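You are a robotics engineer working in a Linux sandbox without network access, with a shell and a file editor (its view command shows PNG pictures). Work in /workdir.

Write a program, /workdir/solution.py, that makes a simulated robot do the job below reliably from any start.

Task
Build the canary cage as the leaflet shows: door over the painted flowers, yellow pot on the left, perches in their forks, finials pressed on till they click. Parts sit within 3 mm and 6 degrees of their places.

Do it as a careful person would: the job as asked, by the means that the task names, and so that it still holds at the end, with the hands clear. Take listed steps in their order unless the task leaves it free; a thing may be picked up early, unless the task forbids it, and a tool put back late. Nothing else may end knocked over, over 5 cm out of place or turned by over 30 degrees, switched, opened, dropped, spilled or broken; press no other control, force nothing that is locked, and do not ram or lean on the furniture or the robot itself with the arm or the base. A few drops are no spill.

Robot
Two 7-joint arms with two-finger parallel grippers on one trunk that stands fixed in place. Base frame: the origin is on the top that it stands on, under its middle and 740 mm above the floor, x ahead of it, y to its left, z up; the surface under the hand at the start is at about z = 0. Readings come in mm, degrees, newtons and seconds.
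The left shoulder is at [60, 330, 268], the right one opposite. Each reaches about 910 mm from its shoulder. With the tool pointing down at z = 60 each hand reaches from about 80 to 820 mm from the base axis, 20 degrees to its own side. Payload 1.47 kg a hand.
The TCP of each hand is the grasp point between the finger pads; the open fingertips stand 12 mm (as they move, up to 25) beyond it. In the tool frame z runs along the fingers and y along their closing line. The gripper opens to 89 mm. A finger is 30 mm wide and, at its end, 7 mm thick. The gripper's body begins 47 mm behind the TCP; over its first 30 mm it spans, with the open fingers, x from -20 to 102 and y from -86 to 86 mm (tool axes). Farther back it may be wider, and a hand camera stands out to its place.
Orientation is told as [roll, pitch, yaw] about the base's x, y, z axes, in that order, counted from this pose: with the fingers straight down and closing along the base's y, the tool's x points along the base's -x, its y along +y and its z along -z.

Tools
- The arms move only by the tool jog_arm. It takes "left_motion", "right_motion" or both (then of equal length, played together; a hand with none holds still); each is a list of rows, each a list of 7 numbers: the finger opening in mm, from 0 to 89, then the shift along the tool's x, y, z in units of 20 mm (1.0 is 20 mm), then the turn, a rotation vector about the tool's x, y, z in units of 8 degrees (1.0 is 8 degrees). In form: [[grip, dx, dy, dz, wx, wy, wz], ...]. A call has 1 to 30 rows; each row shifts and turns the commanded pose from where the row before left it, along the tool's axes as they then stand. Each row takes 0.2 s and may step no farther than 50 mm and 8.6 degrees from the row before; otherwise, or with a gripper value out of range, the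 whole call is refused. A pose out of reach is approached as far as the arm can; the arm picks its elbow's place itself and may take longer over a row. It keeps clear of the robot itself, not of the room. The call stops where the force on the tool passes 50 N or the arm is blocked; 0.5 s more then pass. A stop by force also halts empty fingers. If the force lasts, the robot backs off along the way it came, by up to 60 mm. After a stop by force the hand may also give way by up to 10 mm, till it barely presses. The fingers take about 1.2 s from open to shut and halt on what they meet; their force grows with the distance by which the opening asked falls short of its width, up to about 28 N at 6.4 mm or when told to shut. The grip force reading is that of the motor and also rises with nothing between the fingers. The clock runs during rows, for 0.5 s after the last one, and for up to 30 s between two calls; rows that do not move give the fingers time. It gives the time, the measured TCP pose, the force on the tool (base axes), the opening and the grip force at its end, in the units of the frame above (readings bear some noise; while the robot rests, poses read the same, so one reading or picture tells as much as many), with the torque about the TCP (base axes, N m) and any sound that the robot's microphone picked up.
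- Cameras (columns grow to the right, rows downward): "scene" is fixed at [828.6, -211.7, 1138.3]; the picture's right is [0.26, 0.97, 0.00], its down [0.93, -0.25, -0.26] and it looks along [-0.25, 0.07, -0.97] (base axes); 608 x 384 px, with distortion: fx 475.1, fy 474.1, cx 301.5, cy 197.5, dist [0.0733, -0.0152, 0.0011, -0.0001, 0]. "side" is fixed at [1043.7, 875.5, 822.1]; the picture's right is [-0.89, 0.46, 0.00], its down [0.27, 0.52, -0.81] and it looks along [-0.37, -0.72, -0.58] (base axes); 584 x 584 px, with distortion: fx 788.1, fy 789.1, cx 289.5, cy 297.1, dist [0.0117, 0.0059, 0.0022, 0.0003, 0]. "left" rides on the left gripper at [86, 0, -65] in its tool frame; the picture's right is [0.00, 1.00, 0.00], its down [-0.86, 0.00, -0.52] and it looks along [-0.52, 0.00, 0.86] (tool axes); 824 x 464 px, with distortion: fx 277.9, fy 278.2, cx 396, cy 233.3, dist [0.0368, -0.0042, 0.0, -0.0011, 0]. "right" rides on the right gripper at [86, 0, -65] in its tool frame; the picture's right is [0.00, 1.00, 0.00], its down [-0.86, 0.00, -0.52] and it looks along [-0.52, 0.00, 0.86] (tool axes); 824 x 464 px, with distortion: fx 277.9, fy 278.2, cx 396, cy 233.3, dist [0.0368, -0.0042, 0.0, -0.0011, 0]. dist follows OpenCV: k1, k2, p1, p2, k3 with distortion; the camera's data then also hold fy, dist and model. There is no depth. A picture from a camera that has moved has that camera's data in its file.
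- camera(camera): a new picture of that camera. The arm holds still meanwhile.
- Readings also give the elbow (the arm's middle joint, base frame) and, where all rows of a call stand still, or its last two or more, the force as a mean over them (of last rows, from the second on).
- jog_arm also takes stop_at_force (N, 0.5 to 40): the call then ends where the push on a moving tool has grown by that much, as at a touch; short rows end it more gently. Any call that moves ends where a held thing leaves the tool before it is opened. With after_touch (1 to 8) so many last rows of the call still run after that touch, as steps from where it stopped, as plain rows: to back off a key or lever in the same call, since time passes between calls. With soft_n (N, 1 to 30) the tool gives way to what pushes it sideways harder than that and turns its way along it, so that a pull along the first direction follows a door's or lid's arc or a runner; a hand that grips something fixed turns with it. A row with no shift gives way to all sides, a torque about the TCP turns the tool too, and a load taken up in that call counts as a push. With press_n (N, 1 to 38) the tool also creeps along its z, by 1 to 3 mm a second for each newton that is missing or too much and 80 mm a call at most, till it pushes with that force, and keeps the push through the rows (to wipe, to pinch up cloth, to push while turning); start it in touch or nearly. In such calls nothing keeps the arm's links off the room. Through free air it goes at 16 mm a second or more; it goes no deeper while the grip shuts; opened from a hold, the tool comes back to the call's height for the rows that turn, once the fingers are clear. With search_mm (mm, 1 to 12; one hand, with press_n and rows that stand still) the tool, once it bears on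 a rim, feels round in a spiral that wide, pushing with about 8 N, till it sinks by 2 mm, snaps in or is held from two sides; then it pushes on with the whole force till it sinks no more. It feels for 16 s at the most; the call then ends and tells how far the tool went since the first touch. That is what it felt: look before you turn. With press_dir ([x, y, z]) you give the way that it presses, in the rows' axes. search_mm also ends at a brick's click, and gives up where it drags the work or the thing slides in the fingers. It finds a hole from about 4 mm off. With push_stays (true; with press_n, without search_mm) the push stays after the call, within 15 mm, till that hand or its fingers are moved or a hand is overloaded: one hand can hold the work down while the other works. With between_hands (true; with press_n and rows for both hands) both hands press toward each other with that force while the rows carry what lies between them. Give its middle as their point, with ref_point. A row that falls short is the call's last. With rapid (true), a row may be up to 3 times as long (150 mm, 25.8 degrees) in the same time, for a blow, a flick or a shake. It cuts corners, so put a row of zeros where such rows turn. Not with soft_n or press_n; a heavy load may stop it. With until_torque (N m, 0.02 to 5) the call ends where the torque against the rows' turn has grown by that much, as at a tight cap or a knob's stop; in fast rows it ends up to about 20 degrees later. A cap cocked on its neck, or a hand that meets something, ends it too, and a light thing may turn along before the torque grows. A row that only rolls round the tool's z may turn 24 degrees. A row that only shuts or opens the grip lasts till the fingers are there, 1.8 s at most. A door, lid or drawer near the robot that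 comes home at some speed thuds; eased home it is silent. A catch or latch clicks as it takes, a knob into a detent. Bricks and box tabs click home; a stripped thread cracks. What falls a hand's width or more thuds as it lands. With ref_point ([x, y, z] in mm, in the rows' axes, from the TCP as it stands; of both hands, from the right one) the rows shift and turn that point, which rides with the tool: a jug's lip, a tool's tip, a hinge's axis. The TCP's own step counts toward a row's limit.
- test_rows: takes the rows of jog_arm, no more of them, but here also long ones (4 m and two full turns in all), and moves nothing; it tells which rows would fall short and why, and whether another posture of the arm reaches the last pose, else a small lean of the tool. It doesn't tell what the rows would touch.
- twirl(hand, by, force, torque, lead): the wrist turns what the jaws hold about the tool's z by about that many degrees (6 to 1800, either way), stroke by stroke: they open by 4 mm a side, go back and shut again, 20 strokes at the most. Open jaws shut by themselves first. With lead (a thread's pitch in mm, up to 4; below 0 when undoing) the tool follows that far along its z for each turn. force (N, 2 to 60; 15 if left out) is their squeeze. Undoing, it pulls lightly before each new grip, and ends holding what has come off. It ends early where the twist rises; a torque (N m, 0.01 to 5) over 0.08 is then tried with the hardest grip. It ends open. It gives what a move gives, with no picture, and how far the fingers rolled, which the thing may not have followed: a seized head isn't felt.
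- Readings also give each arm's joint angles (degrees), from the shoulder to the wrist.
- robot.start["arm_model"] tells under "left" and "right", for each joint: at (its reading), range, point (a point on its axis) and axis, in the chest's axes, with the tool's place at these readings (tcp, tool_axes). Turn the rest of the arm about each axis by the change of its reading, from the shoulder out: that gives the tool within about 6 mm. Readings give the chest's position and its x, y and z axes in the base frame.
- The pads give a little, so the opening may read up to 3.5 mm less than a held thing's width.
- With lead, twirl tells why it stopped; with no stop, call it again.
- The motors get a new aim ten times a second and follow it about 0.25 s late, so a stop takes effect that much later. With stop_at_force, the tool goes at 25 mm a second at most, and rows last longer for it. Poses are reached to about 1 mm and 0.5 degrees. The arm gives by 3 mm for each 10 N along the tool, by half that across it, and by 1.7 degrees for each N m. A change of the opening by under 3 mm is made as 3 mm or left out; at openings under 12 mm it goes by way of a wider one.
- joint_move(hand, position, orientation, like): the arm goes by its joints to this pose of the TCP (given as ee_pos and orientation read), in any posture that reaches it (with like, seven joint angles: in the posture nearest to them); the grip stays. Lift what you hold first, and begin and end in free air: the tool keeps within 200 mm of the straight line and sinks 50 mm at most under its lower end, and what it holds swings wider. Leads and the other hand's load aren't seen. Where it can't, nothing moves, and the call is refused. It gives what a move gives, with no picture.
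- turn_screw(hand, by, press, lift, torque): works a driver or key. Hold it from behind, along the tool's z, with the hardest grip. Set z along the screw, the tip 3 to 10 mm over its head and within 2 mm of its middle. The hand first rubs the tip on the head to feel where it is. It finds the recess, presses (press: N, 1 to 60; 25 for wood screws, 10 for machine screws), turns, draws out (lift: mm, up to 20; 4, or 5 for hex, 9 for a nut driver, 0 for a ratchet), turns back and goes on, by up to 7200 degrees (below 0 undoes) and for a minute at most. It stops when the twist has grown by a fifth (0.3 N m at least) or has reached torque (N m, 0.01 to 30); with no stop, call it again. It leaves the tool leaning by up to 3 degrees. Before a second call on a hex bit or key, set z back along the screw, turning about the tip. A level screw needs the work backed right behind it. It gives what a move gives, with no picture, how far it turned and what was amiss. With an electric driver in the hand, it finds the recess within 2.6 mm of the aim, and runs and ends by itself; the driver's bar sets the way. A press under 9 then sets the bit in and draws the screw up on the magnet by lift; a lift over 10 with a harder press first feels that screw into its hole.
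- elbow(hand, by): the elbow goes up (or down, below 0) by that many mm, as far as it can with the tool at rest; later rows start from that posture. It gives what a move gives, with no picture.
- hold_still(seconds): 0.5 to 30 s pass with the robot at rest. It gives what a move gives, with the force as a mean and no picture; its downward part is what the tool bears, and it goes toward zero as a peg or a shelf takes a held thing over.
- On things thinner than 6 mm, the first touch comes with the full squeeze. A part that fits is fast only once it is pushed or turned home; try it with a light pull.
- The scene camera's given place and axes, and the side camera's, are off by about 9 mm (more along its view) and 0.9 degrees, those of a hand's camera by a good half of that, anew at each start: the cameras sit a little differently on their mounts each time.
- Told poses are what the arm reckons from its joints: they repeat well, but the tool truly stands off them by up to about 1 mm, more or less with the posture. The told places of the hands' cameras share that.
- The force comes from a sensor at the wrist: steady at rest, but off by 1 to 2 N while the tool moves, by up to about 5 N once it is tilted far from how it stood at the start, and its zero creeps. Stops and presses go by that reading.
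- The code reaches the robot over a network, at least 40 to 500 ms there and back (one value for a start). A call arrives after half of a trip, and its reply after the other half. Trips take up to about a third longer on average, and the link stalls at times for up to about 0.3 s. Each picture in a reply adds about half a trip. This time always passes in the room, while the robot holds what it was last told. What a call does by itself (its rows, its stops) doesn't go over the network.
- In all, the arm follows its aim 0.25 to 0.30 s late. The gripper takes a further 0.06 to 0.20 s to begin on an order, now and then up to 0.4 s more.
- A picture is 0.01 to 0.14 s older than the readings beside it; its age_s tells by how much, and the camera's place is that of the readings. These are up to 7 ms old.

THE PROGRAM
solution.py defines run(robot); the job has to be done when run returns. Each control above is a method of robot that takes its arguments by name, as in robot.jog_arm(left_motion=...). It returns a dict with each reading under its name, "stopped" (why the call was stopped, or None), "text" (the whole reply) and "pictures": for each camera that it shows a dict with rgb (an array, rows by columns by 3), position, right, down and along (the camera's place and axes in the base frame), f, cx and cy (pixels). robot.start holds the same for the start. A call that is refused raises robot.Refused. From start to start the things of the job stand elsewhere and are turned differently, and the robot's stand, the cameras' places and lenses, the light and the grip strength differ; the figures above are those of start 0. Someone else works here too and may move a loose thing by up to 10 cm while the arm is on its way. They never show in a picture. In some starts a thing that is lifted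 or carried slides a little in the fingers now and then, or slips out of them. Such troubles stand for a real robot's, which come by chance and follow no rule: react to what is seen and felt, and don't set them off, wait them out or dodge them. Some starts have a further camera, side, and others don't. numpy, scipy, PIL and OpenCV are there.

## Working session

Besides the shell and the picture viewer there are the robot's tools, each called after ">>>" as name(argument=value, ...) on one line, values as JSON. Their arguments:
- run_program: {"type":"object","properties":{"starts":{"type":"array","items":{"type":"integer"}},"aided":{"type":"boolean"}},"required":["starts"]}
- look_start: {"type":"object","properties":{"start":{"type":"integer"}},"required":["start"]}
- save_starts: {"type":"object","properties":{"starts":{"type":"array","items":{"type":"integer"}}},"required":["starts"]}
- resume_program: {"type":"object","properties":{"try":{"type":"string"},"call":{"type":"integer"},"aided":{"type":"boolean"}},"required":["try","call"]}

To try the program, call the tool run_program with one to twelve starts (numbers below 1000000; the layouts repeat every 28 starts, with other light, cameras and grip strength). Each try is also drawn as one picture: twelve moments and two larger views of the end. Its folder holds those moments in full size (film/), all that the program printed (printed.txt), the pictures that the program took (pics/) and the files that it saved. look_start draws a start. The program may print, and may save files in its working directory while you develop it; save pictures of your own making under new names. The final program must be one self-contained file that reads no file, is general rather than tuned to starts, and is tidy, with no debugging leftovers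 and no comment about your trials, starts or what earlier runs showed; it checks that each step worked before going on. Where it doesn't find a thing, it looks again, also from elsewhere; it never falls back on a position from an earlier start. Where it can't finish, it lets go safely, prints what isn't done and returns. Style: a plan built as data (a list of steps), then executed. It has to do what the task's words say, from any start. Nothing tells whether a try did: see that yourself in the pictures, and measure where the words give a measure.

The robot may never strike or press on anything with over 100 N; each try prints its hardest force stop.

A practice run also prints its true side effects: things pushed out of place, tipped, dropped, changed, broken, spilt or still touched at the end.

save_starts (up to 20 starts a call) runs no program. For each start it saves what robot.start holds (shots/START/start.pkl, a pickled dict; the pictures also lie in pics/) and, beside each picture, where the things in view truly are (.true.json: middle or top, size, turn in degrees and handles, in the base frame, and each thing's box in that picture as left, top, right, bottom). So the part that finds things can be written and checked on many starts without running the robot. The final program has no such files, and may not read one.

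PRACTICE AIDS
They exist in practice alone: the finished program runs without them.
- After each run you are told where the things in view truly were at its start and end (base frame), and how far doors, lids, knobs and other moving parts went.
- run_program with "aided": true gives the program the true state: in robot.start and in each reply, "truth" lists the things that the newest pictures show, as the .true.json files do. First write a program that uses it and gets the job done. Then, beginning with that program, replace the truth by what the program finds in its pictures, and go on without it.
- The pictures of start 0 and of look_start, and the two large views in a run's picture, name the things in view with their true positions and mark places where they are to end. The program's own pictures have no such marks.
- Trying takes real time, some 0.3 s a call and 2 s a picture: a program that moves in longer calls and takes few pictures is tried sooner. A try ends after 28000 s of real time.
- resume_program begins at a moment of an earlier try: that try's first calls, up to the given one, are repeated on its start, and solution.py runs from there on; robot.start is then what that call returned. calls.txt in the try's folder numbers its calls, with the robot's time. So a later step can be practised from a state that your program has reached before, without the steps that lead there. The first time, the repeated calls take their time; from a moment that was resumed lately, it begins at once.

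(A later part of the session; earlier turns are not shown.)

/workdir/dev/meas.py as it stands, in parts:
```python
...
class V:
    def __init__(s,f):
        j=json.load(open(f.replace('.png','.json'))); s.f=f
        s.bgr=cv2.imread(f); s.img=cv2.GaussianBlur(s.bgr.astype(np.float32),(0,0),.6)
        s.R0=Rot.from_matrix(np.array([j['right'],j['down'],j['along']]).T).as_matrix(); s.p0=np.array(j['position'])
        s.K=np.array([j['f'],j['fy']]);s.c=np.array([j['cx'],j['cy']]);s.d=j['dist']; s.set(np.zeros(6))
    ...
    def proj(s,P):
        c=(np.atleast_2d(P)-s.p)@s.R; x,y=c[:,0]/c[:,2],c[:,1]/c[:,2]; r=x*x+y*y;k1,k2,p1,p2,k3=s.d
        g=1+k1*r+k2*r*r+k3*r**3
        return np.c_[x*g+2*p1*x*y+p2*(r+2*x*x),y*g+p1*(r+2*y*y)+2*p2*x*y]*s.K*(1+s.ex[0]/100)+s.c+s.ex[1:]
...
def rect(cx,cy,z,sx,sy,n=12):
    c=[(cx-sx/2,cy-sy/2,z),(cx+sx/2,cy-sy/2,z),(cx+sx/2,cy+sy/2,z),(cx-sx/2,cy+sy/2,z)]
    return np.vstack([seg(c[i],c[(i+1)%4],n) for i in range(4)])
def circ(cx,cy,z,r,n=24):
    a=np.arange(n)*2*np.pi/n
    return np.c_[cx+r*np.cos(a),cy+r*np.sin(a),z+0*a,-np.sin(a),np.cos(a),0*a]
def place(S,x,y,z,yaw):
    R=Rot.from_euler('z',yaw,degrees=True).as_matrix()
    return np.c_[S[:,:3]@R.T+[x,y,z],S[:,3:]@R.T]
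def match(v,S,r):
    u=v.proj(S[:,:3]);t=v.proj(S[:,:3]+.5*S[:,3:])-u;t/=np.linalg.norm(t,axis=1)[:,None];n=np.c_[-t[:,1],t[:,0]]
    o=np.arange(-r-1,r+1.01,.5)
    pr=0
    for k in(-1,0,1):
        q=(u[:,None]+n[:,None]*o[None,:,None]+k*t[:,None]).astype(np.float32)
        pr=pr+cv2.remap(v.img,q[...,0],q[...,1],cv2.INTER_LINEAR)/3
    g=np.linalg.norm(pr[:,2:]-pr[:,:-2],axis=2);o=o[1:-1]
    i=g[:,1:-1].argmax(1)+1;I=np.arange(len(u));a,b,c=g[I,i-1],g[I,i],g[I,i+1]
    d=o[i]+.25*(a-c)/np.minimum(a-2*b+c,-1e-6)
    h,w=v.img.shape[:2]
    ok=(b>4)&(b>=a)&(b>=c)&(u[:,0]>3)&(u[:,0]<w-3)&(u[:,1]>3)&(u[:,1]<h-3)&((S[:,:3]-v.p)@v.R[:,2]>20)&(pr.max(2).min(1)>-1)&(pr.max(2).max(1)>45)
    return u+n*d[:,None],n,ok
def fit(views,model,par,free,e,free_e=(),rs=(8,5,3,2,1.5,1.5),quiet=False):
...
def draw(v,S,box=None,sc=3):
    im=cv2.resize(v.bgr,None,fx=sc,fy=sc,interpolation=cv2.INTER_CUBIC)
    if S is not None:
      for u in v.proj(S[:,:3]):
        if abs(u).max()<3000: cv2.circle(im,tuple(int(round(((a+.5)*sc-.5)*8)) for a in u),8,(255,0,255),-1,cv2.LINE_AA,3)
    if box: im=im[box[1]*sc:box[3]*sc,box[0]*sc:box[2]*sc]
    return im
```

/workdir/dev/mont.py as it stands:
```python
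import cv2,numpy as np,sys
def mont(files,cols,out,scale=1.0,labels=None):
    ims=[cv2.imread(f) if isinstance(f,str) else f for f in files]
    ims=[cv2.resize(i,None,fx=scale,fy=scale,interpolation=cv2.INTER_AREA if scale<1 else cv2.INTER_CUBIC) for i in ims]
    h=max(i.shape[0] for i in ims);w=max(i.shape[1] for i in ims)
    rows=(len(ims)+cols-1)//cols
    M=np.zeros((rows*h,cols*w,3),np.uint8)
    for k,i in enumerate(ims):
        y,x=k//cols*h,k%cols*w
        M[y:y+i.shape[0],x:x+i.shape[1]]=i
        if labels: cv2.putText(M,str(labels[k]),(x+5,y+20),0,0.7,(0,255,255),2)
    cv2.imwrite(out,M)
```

>>> run_program(starts=[4], aided=true)

```text
start 4: the program ran to its end; ended at 102 s after 61 calls; force stops 0; side effects: none; picture: runs/006_start4/film.png
truly, at the start (base frame, mm): cage base middle [590.0, -170.0, 17.0], turned 90.0 degrees; floor tray middle [676.0, -432.0, 23.0], turned 86.0 degrees; cage roof middle [493.0, -468.0, 65.0], turned 86.0 degrees; corner post middle [430.0, 253.0, 106.0], turned 90.0 degrees; corner post middle [485.0, 253.0, 106.0], turned 90.0 degrees; corner post middle [540.0, 253.0, 106.0], turned 90.0 degrees; corner post middle [595.0, 253.0, 106.0], turned 90.0 degrees; door panel middle [570.0, 95.0, 84.0], turned 90.0 degrees; back panel middle [527.0, 95.0, 84.0], turned -90.0 degrees; end panel middle [470.0, 130.0, 84.0], turned 90.0 degrees; end panel middle [422.0, 130.0, 84.0], turned 90.0 degrees; perch middle [625.0, 65.0, 28.0], turned 90.0 degrees; perch middle [668.0, 65.0, 28.0], turned 90.0 degrees; seed pot middle [630.0, 180.0, 29.0], turned 90.0 degrees; water pot middle [667.0, 254.0, 29.0], turned -9.0 degrees; finial middle [748.0, -552.0, 15.0], turned 22.0 degrees
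truly, at the end (base frame, mm): cage base middle [590.0, -171.0, 17.0], turned 90.0 degrees; floor tray middle [676.0, -432.0, 23.0], turned 86.0 degrees; cage roof middle [493.0, -468.0, 65.0], turned 86.0 degrees; corner post middle [430.0, 253.0, 106.0], turned 90.0 degrees; corner post middle [485.0, 253.0, 106.0], turned 90.0 degrees; corner post middle [540.0, 253.0, 106.0], turned 90.0 degrees; corner post middle [595.0, 253.0, 106.0], turned 90.0 degrees; door panel middle [570.0, 95.0, 84.0], turned 90.0 degrees; back panel middle [527.0, 95.0, 84.0], turned -90.0 degrees; end panel middle [470.0, 130.0, 84.0], turned 90.0 degrees; end panel middle [422.0, 130.0, 84.0], turned 90.0 degrees; perch middle [625.0, 65.0, 28.0], turned 90.0 degrees; perch middle [668.0, 65.0, 28.0], turned 90.0 degrees; seed pot middle [630.0, 180.0, 29.0], turned 90.0 degrees; water pot middle [667.0, 254.0, 29.0], turned -9.0 degrees; finial middle [748.0, -552.0, 15.0], turned 22.0 degrees
s much as was asked; the commanded pose now lies on the row's line, as far along as the tool got
time: 68.6
left_ee_pos: [389.6, 557.1, 299.3]
left_orientation: [-0.1, 0.0, 0.0]
left_contact_force: [-0.1, -0.1, 0.1]
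left_torque: [0.01, -0.01, 0.0]
left_grip_width: 88.7
left_finger_force: 0.0
left_joint angles: [-33.3, -15.2, -1.1, 121.0, -0.2, 74.3, 145.7]
left_elbow: [36.9, 316.0, 565.1]
right
hold r [590.7, -169.5, 48.4] [-0.2, -0.1, 179.9] F [-0.2, 0.2, 0.2] T [-0.04, -0.01, 0.01] w 0.0 22.3 t 69.8 
go [ 590. -170.   80.] r [588.7, -169.3, 79.3] [0.3, -0.1, -89.8] F [-0.1, 0.0, -0.2] T [-0.02, 0.0, 0.0] w 0.0 22.9 t 73.1 
go [ 520. -170.   70.] r [519.3, -170.5, 69.1] [0.1, -0.3, -90.0] F [-0.2, 0.1, -0.1] T [-0.03, -0.02, 0.01] w 59.7 0.1 t 74.6 
go [ 520. -170.   49.] r [519.0, -169.8, 48.2] [0.0, -0.3, -90.0] F [0.0, 0.0, -0.1] T [-0.02, 0.01, 0.01] w 59.7 0.1 t 76.0 
go [ 520. -170.   49.] r [519.3, -169.8, 48.6] [0.1, -0.3, -90.0] F [-0.3, -0.1, -0.1] T [0.22, -0.02, 0.18] w 39.1 27.5 t 78.1 
hold r [519.3, -169.9, 48.6] [0.1, -0.3, -90.0] F [0.1, 0.1, 0.1] T [-0.24, 0.18, -0.1] w 39.1 27.5 t 79.5 
go [ 520. -170.   54.] r [518.6, -170.2, 51.4] [-0.5, -0.2, -89.9] F [-1.1, 0.2, -6.2] T [0.11, 0.35, 0.1] w 39.1 28.0 t 81.4 
go [ 520. -170.   64.] r [518.7, -169.9, 63.4] [-0.2, -0.3, -90.0] F [-0.3, -0.1, -7.4] T [0.01, 0.5, 0.0] w 39.7 28.3 t 83.7 
  cam side [1058.2  559.  1000. ] 0.023
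  truth [([588.0, -170.0, 24.0], 90.0, 5)]
go [ 520. -170.   84.] r [519.9, -170.2, 84.1] [0.0, -0.3, -90.0] F [0.0, 0.3, 0.2] T [-0.05, 0.01, 0.01] w 13.9 1.6 t 86.2 stopped in row 8 (right hand): the held thing left the tool; the commanded pose is now the measured one
  cam side [1058.2  559.  1000. ] 0.049
  truth [([590.0, -171.0, 17.0], 90.0, 0)]
go [ 519.9 -170.2   49.1] r [521.0, -169.6, 58.5] [0.1, -0.1, -89.8] F [-7.3, -2.3, 18.2] T [0.02, 0.17, 0.07] w 0.0 22.1 t 90.3 
go [ 449.9 -170.2   49.1] r [449.8, -170.4, 49.1] [-0.1, -0.3, -90.0] F [0.2, 0.1, 0.0] T [-0.02, 0.03, 0.01] w 0.0 22.6 t 94.4 
  cam side [1058.2  559.  1000. ] 0.017
  truth [([590.0, -171.0, 17.0], 90.0, 0)]
go [ 449.9 -170.2   49.1] r [449.8, -170.4, 49.1] [-0.1, -0.3, -90.0] F [0.1, 0.0, 0.0] T [-0.02, 0.02, 0.02] w 59.7 0.2 t 96.8 
go [ 449.9 -170.2  199.1] r [449.6, -170.6, 199.2] [0.0, -0.2, -90.0] F [0.1, 0.3, -0.2] T [-0.06, 0.02, 0.01] w 59.7 0.0 t 98.3 
go [ 400. -300.  350.] r [400.0, -300.5, 349.7] [-0.2, 0.3, 179.9] F [0.0, -0.2, -0.2] T [0.01, 0.02, 0.0] w 59.7 0.0 t 101.5
```

```bash
cd /workdir; cat runs/006*/printed.txt | cut -c1-220
```

```text
go [ 480. -300.  380.] r [480.1, -300.3, 381.2] [0.0, 0.0, 0.0] F [-0.4, 0.4, 0.0] T [-0.06, -0.05, 0.0] w 88.7 0.2 t 1.4 
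right jm [519.9, -300.1, 379.6] [0.1, -0.2, -180.0] j [8.9, -2.3, -5.0, 94.6, -0.2, 88.0, 3.9] None t 5.5
hold r [519.8, -299.8, 379.8] [0.1, -0.2, -179.9] F [-0.1, 0.4, -0.1] T [-0.06, 0.0, 0.0] w 88.7 0.0 t 6.8 
hold r [519.8, -299.9, 379.8] [0.1, -0.2, -179.9] F [-0.1, 0.4, -0.1] T [-0.08, -0.01, 0.0] w 88.7 0.1 t 8.0 
go [ 590. -170.  150.] r [589.6, -170.7, 150.6] [0.1, -0.1, -179.9] F [0.2, 0.2, -0.2] T [-0.04, 0.03, 0.0] w 88.7 0.0 t 11.0 
hold r [589.6, -170.7, 150.6] [0.1, -0.1, -179.9] F [0.1, 0.2, -0.3] T [-0.04, 0.01, 0.01] w 88.7 0.0 t 12.2 
hold r [589.6, -170.7, 150.6] [0.1, -0.1, -179.9] F [0.0, 0.2, -0.3] T [-0.04, 0.01, 0.0] w 88.7 0.0 t 13.4 
  cam right [ 677.2 -170.3  215.5] 0.02
go [ 590.2 -170.   150. ] r [590.0, -169.7, 149.7] [0.1, -0.1, -179.9] F [0.1, 0.2, 0.2] T [-0.04, 0.01, 0.0] w 88.7 0.0 t 15.5 
go [ 590.4 -170.   150. ] r [590.0, -169.8, 149.8] [0.1, -0.1, -179.9] F [0.0, 0.2, 0.1] T [-0.04, 0.0, 0.01] w 88.7 0.0 t 16.5 
go [ 590.6 -170.   150. ] r [590.8, -170.2, 149.6] [0.1, -0.1, -179.9] F [0.1, 0.2, 0.1] T [-0.05, 0.02, 0.01] w 88.7 0.0 t 17.5 
go [ 590.4 -170.   150. ] r [590.8, -170.1, 149.5] [0.1, -0.1, -179.9] F [0.1, 0.2, 0.1] T [-0.05, 0.02, 0.01] w 88.7 0.0 t 18.5 
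go [ 590.2 -170.   150. ] r [589.8, -169.5, 149.5] [0.1, -0.1, -179.9] F [-0.1, 0.3, 0.1] T [-0.06, -0.01, 0.0] w 88.7 0.1 t 19.5 
go [ 590.2 -169.7  150. ] r [589.8, -169.5, 149.6] [0.1, -0.1, -179.9] F [-0.1, 0.3, 0.2] T [-0.06, 0.0, -0.01] w 88.7 0.0 t 20.4 
go [ 590.2 -169.4  150. ] r [589.8, -169.5, 149.6] [0.1, -0.1, -179.9] F [0.0, 0.3, 0.1] T [-0.05, 0.0, -0.01] w 88.7 0.1 t 21.4 
go [ 590.2 -169.7  150. ] r [589.8, -169.5, 149.6] [0.1, -0.1, -179.9] F [0.0, 0.4, 0.2] T [-0.07, 0.0, -0.01] w 88.7 0.1 t 22.5 
go [ 590.2 -169.7  150.3] r [589.8, -169.5, 149.6] [0.1, -0.1, -179.9] F [-0.1, 0.4, 0.2] T [-0.07, -0.01, 0.0] w 88.7 0.0 t 23.5 
go [ 590.2 -169.7  150. ] r [589.8, -169.6, 149.6] [0.1, -0.1, -179.9] F [-0.1, 0.3, 0.1] T [-0.05, 0.0, 0.0] w 88.7 0.0 t 24.5 
go [ 590.2 -169.7  149.7] r [589.8, -169.5, 149.6] [0.1, -0.1, -179.9] F [0.0, 0.4, 0.1] T [-0.06, 0.0, 0.0] w 88.7 0.1 t 25.5 
go [ 590. -170.  200.] r [590.5, -169.2, 200.4] [-0.2, -0.2, 89.9] F [0.0, 0.2, 0.1] T [-0.04, 0.01, -0.01] w 88.7 0.0 t 29.1 
  cam right [ 591.3 -255.9  264.8] 0.023
go [ 590. -170.  200.] r [590.2, -169.2, 200.0] [-0.2, -0.1, 30.1] F [-0.2, 0.0, 0.1] T [-0.01, -0.02, 0.0] w 88.7 0.0 t 32.2 
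  cam right [ 516.2 -212.3  264.6] 0.017
go [ 590. -170.  200.] r [590.2, -169.2, 199.9] [0.2, -0.1, 179.8] F [-0.1, 0.0, 0.0] T [0.0, -0.01, 0.0] w 88.7 0.0 t 37.5 
go [ 590. -170.  200.] r [590.1, -168.9, 199.9] [-0.1, -0.1, -90.0] F [-0.1, 0.4, 0.0] T [-0.06, -0.01, 0.01] w 88.7 0.0 t 41.1 
  cam right [591.4 -82.5 264.3] 0.041
go [ 590. -170.  200.] r [590.3, -169.3, 200.4] [0.0, -0.2, -30.3] F [-0.1, 0.0, -0.1] T [-0.02, -0.01, 0.01] w 88.7 0.2 t 44.3 
  cam right [ 516.9 -125.8  264.7] 0.036
go [ 600. -350.  150.] r [599.3, -349.7, 150.5] [0.0, 0.0, -90.1] F [0.0, 0.1, 0.2] T [-0.03, 0.0, 0.0] w 88.7 0.1 t 47.5 
  cam right [ 600.4 -263.2  215.6] 0.017
go [ 500. -330.   90.] r [499.6, -329.8, 90.4] [0.1, -25.1, -90.1] F [-0.3, 0.1, -0.1] T [-0.02, -0.03, 0.02] w 88.7 0.0 t 49.9 
  cam right [ 500.8 -224.1  112.3] 0.046
go [ 676. -330.  150.] r [676.0, -329.8, 150.5] [-0.2, 0.1, -90.0] F [-0.3, 0.2, 0.1] T [-0.03, -0.03, 0.0] w 88.7 0.0 t 52.5 
  cam right [ 677.4 -243.5  215.5] 0.038
go [ 676. -432.   90.] r [675.9, -431.7, 89.9] [-0.2, 0.0, -90.0] F [-0.2, 0.2, 0.0] T [-0.04, -0.02, 0.01] w 88.7 0.1 t 54.6 
  cam right [ 677.2 -345.3  154.7] 0.031
go [ 690. -520.   70.] r [690.0, -519.7, 70.1] [-0.1, 0.0, -90.0] F [-0.2, 0.3, 0.3] T [-0.05, -0.02, 0.0] w 88.7 0.1 t 56.8 
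  cam right [ 691.2 -432.9  134.9] 0.02
go [ 690. -530.   70.] r [689.6, -530.0, 70.1] [-0.2, -0.1, 179.9] F [0.1, 0.1, 0.0] T [-0.02, 0.02, 0.01] w 29.6 0.1 t 60.7 
  cam right [ 776.9 -530.2  134.9] 0.02
go [ 590. -170.  150.] r [589.7, -169.9, 149.7] [-0.2, -0.1, 179.9] F [-0.2, 0.2, -0.2] T [-0.03, -0.01, 0.02] w 0.0 23.1 t 64.2 
  cam right [ 677.6 -170.4  214.3] 0.03
go [ 590. -170.   65.] r [590.0, -169.3, 65.3] [-0.2, -0.1, 179.9] F [0.0, 0.2, 0.2] T [-0.03, 0.01, 0.01] w 0.0 22.6 t 66.4 
go [ 590. -170.   40.] r [590.7, -169.6, 48.4] [-0.2, -0.1, 179.9] F [-0.2, 0.2, 0.3] T [-0.04, -0.03, 0.01] w 0.0 22.7 t 68.6 stopped in row 7 (right hand): the force on the tool changed by as much as was asked; the com
time: 68.6
left_ee_pos: [389.6, 557.1, 299.3]
left_orientation: [-0.1, 0.0, 0.0]
left_contact_force: [-0.1, -0.1, 0.1]
left_torque: [0.01, -0.01, 0.0]
left_grip_width: 88.7
left_finger_force: 0.0
left_joint angles: [-33.3, -15.2, -1.1, 121.0, -0.2, 74.3, 145.7]
left_elbow: [36.9, 316.0, 565.1]
right
hold r [590.7, -169.5, 48.4] [-0.2, -0.1, 179.9] F [-0.2, 0.2, 0.2] T [-0.04, -0.01, 0.01] w 0.0 22.3 t 69.8 
go [ 590. -170.   80.] r [588.7, -169.3, 79.3] [0.3, -0.1, -89.8] F [-0.1, 0.0, -0.2] T [-0.02, 0.0, 0.0] w 0.0 22.9 t 73.1 
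go [ 520. -170.   70.] r [519.3, -170.5, 69.1] [0.1, -0.3, -90.0] F [-0.2, 0.1, -0.1] T [-0.03, -0.02, 0.01] w 59.7 0.1 t 74.6 
go [ 520. -170.   49.] r [519.0, -169.8, 48.2] [0.0, -0.3, -90.0] F [0.0, 0.0, -0.1] T [-0.02, 0.01, 0.01] w 59.7 0.1 t 76.0 
go [ 520. -170.   49.] r [519.3, -169.8, 48.6] [0.1, -0.3, -90.0] F [-0.3, -0.1, -0.1] T [0.22, -0.02, 0.18] w 39.1 27.5 t 78.1 
hold r [519.3, -169.9, 48.6] [0.1, -0.3, -90.0] F [0.1, 0.1, 0.1] T [-0.24, 0.18, -0.1] w 39.1 27.5 t 79.5 
go [ 520. -170.   54.] r [518.6, -170.2, 51.4] [-0.5, -0.2, -89.9] F [-1.1, 0.2, -6.2] T [0.11, 0.35, 0.1] w 39.1 28.0 t 81.4 
go [ 520. -170.   64.] r [518.7, -169.9, 63.4] [-0.2, -0.3, -90.0] F [-0.3, -0.1, -7.4] T [0.01, 0.5, 0.0] w 39.7 28.3 t 83.7 
  cam side [1058.2  559.  1000. ] 0.023
  truth [([588.0, -170.0, 24.0], 90.0, 5)]
go [ 520. -170.   84.] r [519.9, -170.2, 84.1] [0.0, -0.3, -90.0] F [0.0, 0.3, 0.2] T [-0.05, 0.01, 0.01] w 13.9 1.6 t 86.2 stopped in row 8 (right hand): the held thing left the tool; the commanded pose is now the measu
  cam side [1058.2  559.  1000. ] 0.049
  truth [([590.0, -171.0, 17.0], 90.0, 0)]
go [ 519.9 -170.2   49.1] r [521.0, -169.6, 58.5] [0.1, -0.1, -89.8] F [-7.3, -2.3, 18.2] T [0.02, 0.17, 0.07] w 0.0 22.1 t 90.3 
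go [ 449.9 -170.2   49.1] r [449.8, -170.4, 49.1] [-0.1, -0.3, -90.0] F [0.2, 0.1, 0.0] T [-0.02, 0.03, 0.01] w 0.0 22.6 t 94.4 
  cam side [1058.2  559.  1000. ] 0.017
  truth [([590.0, -171.0, 17.0], 90.0, 0)]
go [ 449.9 -170.2   49.1] r [449.8, -170.4, 49.1] [-0.1, -0.3, -90.0] F [0.1, 0.0, 0.0] T [-0.02, 0.02, 0.02] w 59.7 0.2 t 96.8 
go [ 449.9 -170.2  199.1] r [449.6, -170.6, 199.2] [0.0, -0.2, -90.0] F [0.1, 0.3, -0.2] T [-0.06, 0.02, 0.01] w 59.7 0.0 t 98.3 
go [ 400. -300.  350.] r [400.0, -300.5, 349.7] [-0.2, 0.3, 179.9] F [0.0, -0.2, -0.2] T [0.01, 0.02, 0.0] w 59.7 0.0 t 101.5 
```

```bash
cd /workdir; ls runs/006_start4/pics/*.png | xargs -n1 basename | tr '\n' ' '; python3 -c "
import sys,glob;sys.path.insert(0,'dev')
from mont import *
f=sorted(glob.glob('runs/006_start4/pics/0*_right.png'))[6:]
mont(f[1:7],2,'v/m1.png',1,[x[-13:] for x in f[1:7]])
"
```

```text
000_left.png 000_right.png 000_scene.png 000_side.png 010_right.png 026_right.png 028_right.png 032_right.png 035_right.png 037_right.png 040_right.png 042_right.png 044_right.png 047_right.png 049_right.png 052_right.png 066_side.png 068_side.png 072_side.png 
```

View /workdir/v/m1.png

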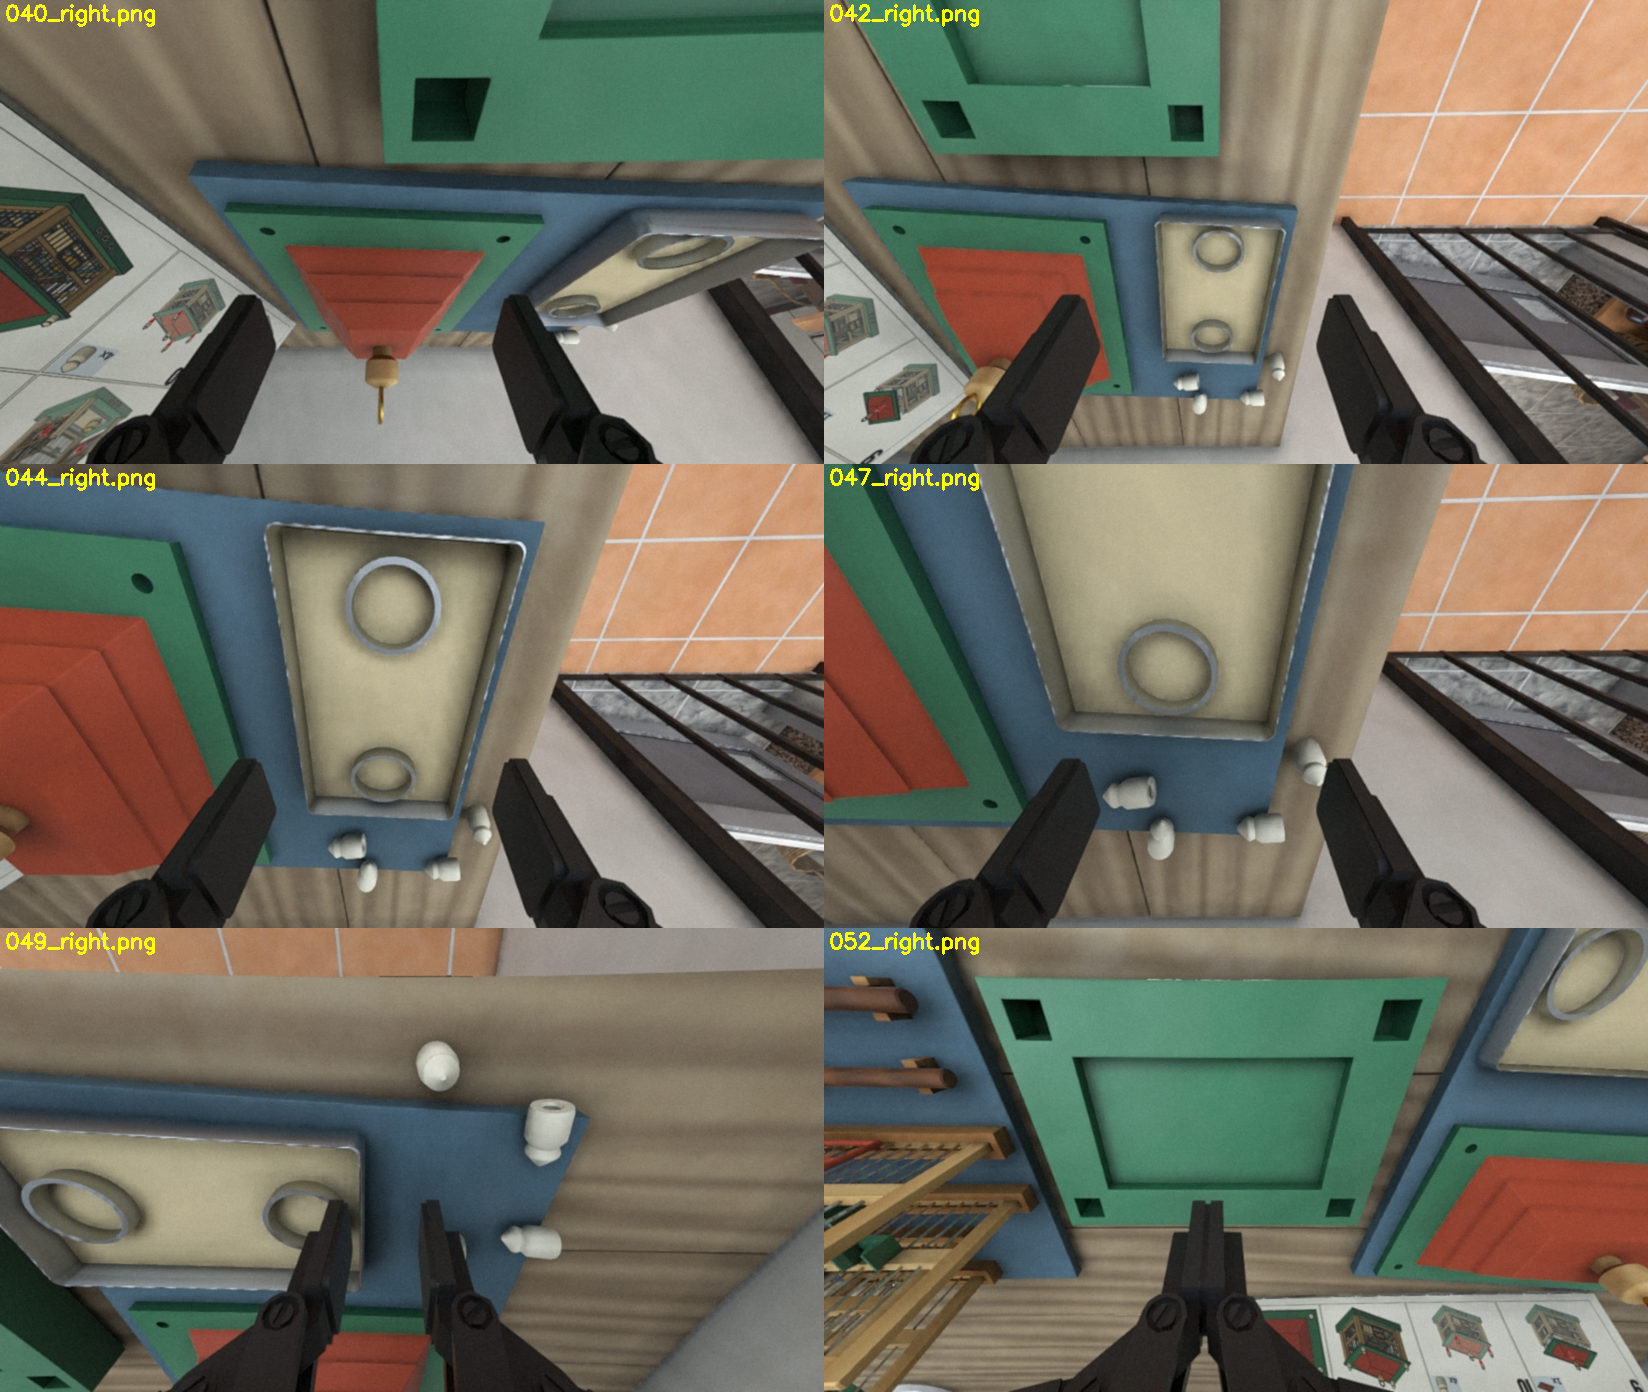

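```bash
cd /workdir; cat > dev/t2.py <<'E'
import sys;sys.path.insert(0,'/workdir/dev')
from meas import *
import pickle
D='/workdir/runs/005_start4/pics/';D6='/workdir/runs/006_start4/pics/'
R=[V(D+f'{i:03d}_right.png') for i in(0,4,22,25,27,31,34,40)]+[V(D6+f'{i:03d}_right.png') for i in(10,26,28,32,35,37,40,42,52)]
def base(p):
    S=[rect(0,0,p['h'],p['X'],p['Y'],30),rect(0,0,p['h'],p['rx'],p['ry'],24)]
    for a in(-1,1):
        for b in(-1,1): S.append(rect(a*p['sx'],b*p['sy'],p['h'],p['s'],p['s'],5))
    return place(np.vstack(S),p['x'],p['y'],0,p['yaw'])
p0=dict(x=590,y=-170,yaw=90,h=34,rx=172,ry=102,sx=105,sy=70,s=20.8,X=250,Y=180)
for gam in (2.2,1):
    for v in R: v.img=cv2.GaussianBlur((v.bgr.astype(np.float32)/128)**gam*128,(0,0),.6)
    p,e=fit(R,base,p0,[],np.zeros(9),range(6),rs=(14,10,8,5,3),quiet=True)
    p,e=fit(R,base,p,['x','y','yaw','h'],e,range(6),rs=(3,2,1.5))
    p,e=fit(R,base,p,['x','y','yaw','h'],e,range(9),rs=(3,2,1.5))
    p,e=fit(R,base,p,['x','y','yaw','h','rx','ry','s','X','Y'],e,range(9),rs=(2,1.5))
    for v in R[3:]:
        print(v.f[-22:],end=' ');fit([v],base,p,['x','y','yaw','h','s'],e,rs=(2,1.5))
pickle.dump((p,e),open('/workdir/dev/e4.pkl','wb'))
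E
python3 dev/t2.py | cut -c1-200
```

```text
{'x': 590.68, 'y': -169.91, 'yaw': 89.97, 'h': 34.11} e [ 4.26 -0.66  0.29 -0.51  0.18  0.03  0.    0.    0.  ] n 3402 med 0.256
{'x': 590.74, 'y': -169.86, 'yaw': 89.94, 'h': 34.07} e [ 4.15 -1.03  0.67 -0.32  0.14  0.05 -0.05 -0.37 -1.51] n 3407 med 0.228
{'x': 590.73, 'y': -169.9, 'yaw': 89.94, 'h': 34.06, 'rx': 172.04, 'ry': 102.18, 's': 20.99, 'X': 249.45, 'Y': 179.81} e [ 4.16 -1.05  0.66 -0.31  0.12  0.04  0.   -0.45 -1.52] n 3396 med 0.192
rt4/pics/025_right.png {'x': 590.56, 'y': -169.97, 'yaw': 89.93, 'h': 33.96, 's': 21.05} e [ 4.16 -1.05  0.66 -0.31  0.12  0.04  0.   -0.45 -1.52] n 220 med 0.116
rt4/pics/027_right.png {'x': 590.8, 'y': -169.97, 'yaw': 89.96, 'h': 34.08, 's': 21.0} e [ 4.16 -1.05  0.66 -0.31  0.12  0.04  0.   -0.45 -1.52] n 211 med 0.118
rt4/pics/031_right.png {'x': 590.56, 'y': -169.63, 'yaw': 89.94, 'h': 33.94, 's': 21.13} e [ 4.16 -1.05  0.66 -0.31  0.12  0.04  0.   -0.45 -1.52] n 220 med 0.11
rt4/pics/034_right.png {'x': 591.13, 'y': -169.64, 'yaw': 89.95, 'h': 33.98, 's': 21.11} e [ 4.16 -1.05  0.66 -0.31  0.12  0.04  0.   -0.45 -1.52] n 81 med 0.069
rt4/pics/040_right.png {'x': 590.73, 'y': -168.99, 'yaw': 89.89, 'h': 32.97, 's': 21.11} e [ 4.16 -1.05  0.66 -0.31  0.12  0.04  0.   -0.45 -1.52] n 60 med 0.067
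rt4/pics/010_right.png {'x': 590.81, 'y': -169.72, 'yaw': 89.93, 'h': 34.31, 's': 21.0} e [ 4.16 -1.05  0.66 -0.31  0.12  0.04  0.   -0.45 -1.52] n 291 med 0.126
rt4/pics/026_right.png {'x': 590.85, 'y': -170.09, 'yaw': 89.94, 'h': 34.39, 's': 21.11} e [ 4.16 -1.05  0.66 -0.31  0.12  0.04  0.   -0.45 -1.52] n 256 med 0.088
rt4/pics/028_right.png {'x': 590.54, 'y': -169.7, 'yaw': 89.85, 'h': 34.16, 's': 21.1} e [ 4.16 -1.05  0.66 -0.31  0.12  0.04  0.   -0.45 -1.52] n 283 med 0.109
rt4/pics/032_right.png {'x': 590.68, 'y': -169.8, 'yaw': 89.92, 'h': 33.87, 's': 21.11} e [ 4.16 -1.05  0.66 -0.31  0.12  0.04  0.   -0.45 -1.52] n 266 med 0.103
rt4/pics/035_right.png {'x': 590.85, 'y': -170.03, 'yaw': 89.91, 'h': 33.74, 's': 20.99} e [ 4.16 -1.05  0.66 -0.31  0.12  0.04  0.   -0.45 -1.52] n 283 med 0.073
rt4/pics/037_right.png {'x': 590.64, 'y': -169.96, 'yaw': 89.94, 'h': 34.21, 's': 20.99} e [ 4.16 -1.05  0.66 -0.31  0.12  0.04  0.   -0.45 -1.52] n 105 med 0.081
rt4/pics/040_right.png {'x': 590.62, 'y': -169.74, 'yaw': 89.98, 'h': 34.35, 's': 20.77} e [ 4.16 -1.05  0.66 -0.31  0.12  0.04  0.   -0.45 -1.52] n 67 med 0.112
rt4/pics/042_right.png {'x': 591.13, 'y': -170.18, 'yaw': 89.88, 'h': 34.42, 's': 20.93} e [ 4.16 -1.05  0.66 -0.31  0.12  0.04  0.   -0.45 -1.52] n 109 med 0.15
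rt4/pics/052_right.png {'x': 590.8, 'y': -169.96, 'yaw': 89.95, 'h': 33.94, 's': 21.05} e [ 4.16 -1.05  0.66 -0.31  0.12  0.04  0.   -0.45 -1.52] n 287 med 0.091
{'x': 590.63, 'y': -169.95, 'yaw': 89.99, 'h': 33.96} e [ 4.27 -0.66  0.39 -0.5   0.19  0.01  0.    0.    0.  ] n 3398 med 0.279
{'x': 590.67, 'y': -169.89, 'yaw': 89.95, 'h': 33.91} e [ 4.08 -1.11  0.78 -0.27  0.14  0.05 -0.05 -0.49 -1.84] n 3395 med 0.232
{'x': 590.67, 'y': -169.93, 'yaw': 89.95, 'h': 34.06, 'rx': 171.85, 'ry': 101.94, 's': 20.53, 'X': 249.75, 'Y': 179.98} e [ 4.13 -1.01  0.72 -0.28  0.13  0.04 -0.05 -0.44 -1.74] n 3398 med 0.205
rt4/pics/025_right.png {'x': 590.57, 'y': -169.99, 'yaw': 89.95, 'h': 34.0, 's': 20.53} e [ 4.13 -1.01  0.72 -0.28  0.13  0.04 -0.05 -0.44 -1.74] n 220 med 0.096
rt4/pics/027_right.png {'x': 590.75, 'y': -169.97, 'yaw': 89.97, 'h': 34.09, 's': 20.62} e [ 4.13 -1.01  0.72 -0.28  0.13  0.04 -0.05 -0.44 -1.74] n 211 med 0.107
rt4/pics/031_right.png {'x': 590.45, 'y': -169.65, 'yaw': 89.94, 'h': 33.91, 's': 20.37} e [ 4.13 -1.01  0.72 -0.28  0.13  0.04 -0.05 -0.44 -1.74] n 220 med 0.135
rt4/pics/034_right.png {'x': 590.87, 'y': -169.53, 'yaw': 89.98, 'h': 33.86, 's': 20.7} e [ 4.13 -1.01  0.72 -0.28  0.13  0.04 -0.05 -0.44 -1.74] n 81 med 0.084
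rt4/pics/040_right.png {'x': 590.6, 'y': -169.01, 'yaw': 89.9, 'h': 33.01, 's': 20.64} e [ 4.13 -1.01  0.72 -0.28  0.13  0.04 -0.05 -0.44 -1.74] n 60 med 0.092
rt4/pics/010_right.png {'x': 590.76, 'y': -169.75, 'yaw': 89.95, 'h': 34.34, 's': 20.54} e [ 4.13 -1.01  0.72 -0.28  0.13  0.04 -0.05 -0.44 -1.74] n 289 med 0.143
rt4/pics/026_right.png {'x': 590.76, 'y': -170.1, 'yaw': 89.95, 'h': 34.5, 's': 20.49} e [ 4.13 -1.01  0.72 -0.28  0.13  0.04 -0.05 -0.44 -1.74] n 256 med 0.14
rt4/pics/028_right.png {'x': 590.5, 'y': -169.74, 'yaw': 89.88, 'h': 34.11, 's': 20.34} e [ 4.13 -1.01  0.72 -0.28  0.13  0.04 -0.05 -0.44 -1.74] n 283 med 0.171
rt4/pics/032_right.png {'x': 590.62, 'y': -169.8, 'yaw': 89.94, 'h': 33.94, 's': 20.63} e [ 4.13 -1.01  0.72 -0.28  0.13  0.04 -0.05 -0.44 -1.74] n 266 med 0.122
rt4/pics/035_right.png {'x': 590.8, 'y': -170.07, 'yaw': 89.93, 'h': 33.71, 's': 20.38} e [ 4.13 -1.01  0.72 -0.28  0.13  0.04 -0.05 -0.44 -1.74] n 283 med 0.094
rt4/pics/037_right.png {'x': 590.57, 'y': -170.02, 'yaw': 89.96, 'h': 34.2, 's': 20.67} e [ 4.13 -1.01  0.72 -0.28  0.13  0.04 -0.05 -0.44 -1.74] n 105 med 0.074
rt4/pics/040_right.png {'x': 590.52, 'y': -169.92, 'yaw': 90.04, 'h': 34.02, 's': 20.64} e [ 4.13 -1.01  0.72 -0.28  0.13  0.04 -0.05 -0.44 -1.74] n 67 med 0.087
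rt4/pics/042_right.png {'x': 591.21, 'y': -170.21, 'yaw': 89.88, 'h': 34.51, 's': 20.61} e [ 4.13 -1.01  0.72 -0.28  0.13  0.04 -0.05 -0.44 -1.74] n 103 med 0.164
rt4/pics/052_right.png {'x': 590.73, 'y': -169.97, 'yaw': 89.95, 'h': 33.99, 's': 20.61} e [ 4.13 -1.01  0.72 -0.28  0.13  0.04 -0.05 -0.44 -1.74] n 290 med 0.12
```

```bash
cd /workdir; sed -i 's|s.img=cv2.GaussianBlur(s.bgr.astype(np.float32),(0,0),.6)|s.img=cv2.GaussianBlur((s.bgr.astype(np.float32)/128)**2*128,(0,0),.6)|; s|(b>4)|(b>3)|; s|max(1)>45|max(1)>15|' dev/meas.py; cat > dev/t3.py <<'E'
import sys;sys.path.insert(0,'/workdir/dev')
from meas import *
import pickle
D='/workdir/runs/005_start4/pics/';D6='/workdir/runs/006_start4/pics/'
e=np.array([4.16,-1.05,0.66,-0.31,0.12,0.04,0,-0.45,-1.52])
R=[V(D+f'{i:03d}_right.png') for i in(31,34,36)]+[V(D6+f'{i:03d}_right.png') for i in(42,44,47,49)]
def tray(p):
    S=[rect(0,0,p['h'],p['X'],p['Y'],20)]
    for a in(-1,1): S+=[circ(a*p['cx'],p['cy'],p['rz'],p['ro']),circ(a*p['cx'],p['cy'],p['rz'],p['ri'])]
    return place(np.vstack(S),p['x'],p['y'],0,p['yaw'])
p=dict(x=676.6,y=-432,yaw=86,h=32,X=170,Y=100,cx=52,cy=0,rz=26,ro=22,ri=19)
p,_=fit(R,tray,p,['x','y','yaw','cx','cy','rz'],e,rs=(5,3,2))
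p,_=fit(R,tray,p,['x','y','yaw','cx','cy','rz','ro','ri','h','X','Y'],e,rs=(2,1.5,1.5))
def floor(q): return place(rect(0,0,q['fz'],q['fx'],q['fy'],20),p['x'],p['y'],0,p['yaw'])
q,_=fit(R,floor,dict(fz=16.5,fx=167,fy=97),['fz','fx','fy'],e,rs=(3,2,1.5))
a=draw(R[4],np.vstack([tray(p),floor(q)]),(240,30,560,380),3)
R=[V(D+f'{i:03d}_right.png') for i in(4,6,15,18,22,25,31,40)]+[V(D6+f'{i:03d}_right.png') for i in(37,40,42,44,47)]
def roof(p):
    S=[rect(0,0,p['h'],p['X'],p['Y'],20),rect(0,0,p['h'],p['bx'],p['by'],20)]
    for a in(-1,1):
        for b in(-1,1): S.append(circ(a*p['sx'],b*p['sy'],p['h'],p['r'],8))
    return place(np.vstack(S),p['x'],p['y'],0,p['yaw'])
p=dict(x=493.6,y=-468,yaw=86,h=22,X=244,Y=174,sx=105,sy=70,r=4,bx=176,by=126)
p,_=fit(R,roof,p,['x','y','yaw','h','bx','by'],e,rs=(8,5,3,2))
p,_=fit(R,roof,p,['x','y','yaw','h','bx','by','sx','sy','r','X','Y'],e,rs=(2,1.5))
# profile of the roof seen along its long axis
v=R[9];T=Rot.from_euler('z',p['yaw'],degrees=True).as_matrix()
def ortho(v,o,ax,ay,w,h,sc):
    xs,ys=np.meshgrid(np.arange(w[0],w[1],1/sc),np.arange(h[1],h[0],-1/sc))
    u=v.proj(o+xs.reshape(-1,1)*ax+ys.reshape(-1,1)*ay).reshape(*xs.shape,2).astype(np.float32)
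    im=cv2.remap(v.bgr,u[...,0],u[...,1],cv2.INTER_CUBIC)
    for x in range(int(np.ceil(w[0]/10))*10,w[1],10): cv2.line(im,(int((x-w[0])*sc),0),(int((x-w[0])*sc),9999),(255,255,0) if x else (0,0,255),1)
    for y in range(int(np.ceil(h[0]/10))*10,h[1],10):
        cv2.line(im,(0,int((h[1]-y)*sc)),(9999,int((h[1]-y)*sc)),(255,255,0),1);cv2.putText(im,str(y),(2,int((h[1]-y)*sc)-2),0,.4,(0,255,255))
    return im
b=ortho(v,np.array([p['x'],p['y'],14]),T[:,1],T[:,2],(-35,35),(0,105),10)
cv2.imwrite('/workdir/v/a.png',np.hstack([a,b]))
import inspect;open('/workdir/dev/meas.py','a').write(inspect.getsource(ortho)) if 'def ortho' not in open('/workdir/dev/meas.py').read() else 0
E
python3 dev/t3.py | cut -c1-250
```

```text
{'x': 676.45, 'y': -431.85, 'yaw': 86.18, 'cx': 52.34, 'cy': 0.21, 'rz': 26.51} e [ 4.16 -1.05  0.66 -0.31  0.12  0.04  0.   -0.45 -1.52] n 856 med 0.635
{'x': 676.45, 'y': -431.93, 'yaw': 86.21, 'cx': 52.46, 'cy': 0.03, 'rz': 26.49, 'ro': 20.98, 'ri': 19.34, 'h': 31.82, 'X': 169.9, 'Y': 100.26} e [ 4.16 -1.05  0.66 -0.31  0.12  0.04  0.   -0.45 -1.52] n 833 med 0.458
{'fz': 17.53, 'fx': 167.01, 'fy': 96.92} e [ 4.16 -1.05  0.66 -0.31  0.12  0.04  0.   -0.45 -1.52] n 402 med 0.448
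{'x': 493.63, 'y': -468.23, 'yaw': 86.28, 'h': 21.22, 'bx': 179.64, 'by': 129.52} e [ 4.16 -1.05  0.66 -0.31  0.12  0.04  0.   -0.45 -1.52] n 1618 med 0.274
{'x': 493.62, 'y': -468.25, 'yaw': 86.28, 'h': 21.21, 'bx': 179.64, 'by': 129.5, 'sx': 105.08, 'sy': 69.94, 'r': 4.07, 'X': 244.06, 'Y': 174.15} e [ 4.16 -1.05  0.66 -0.31  0.12  0.04  0.   -0.45 -1.52] n 1617 med 0.269
```

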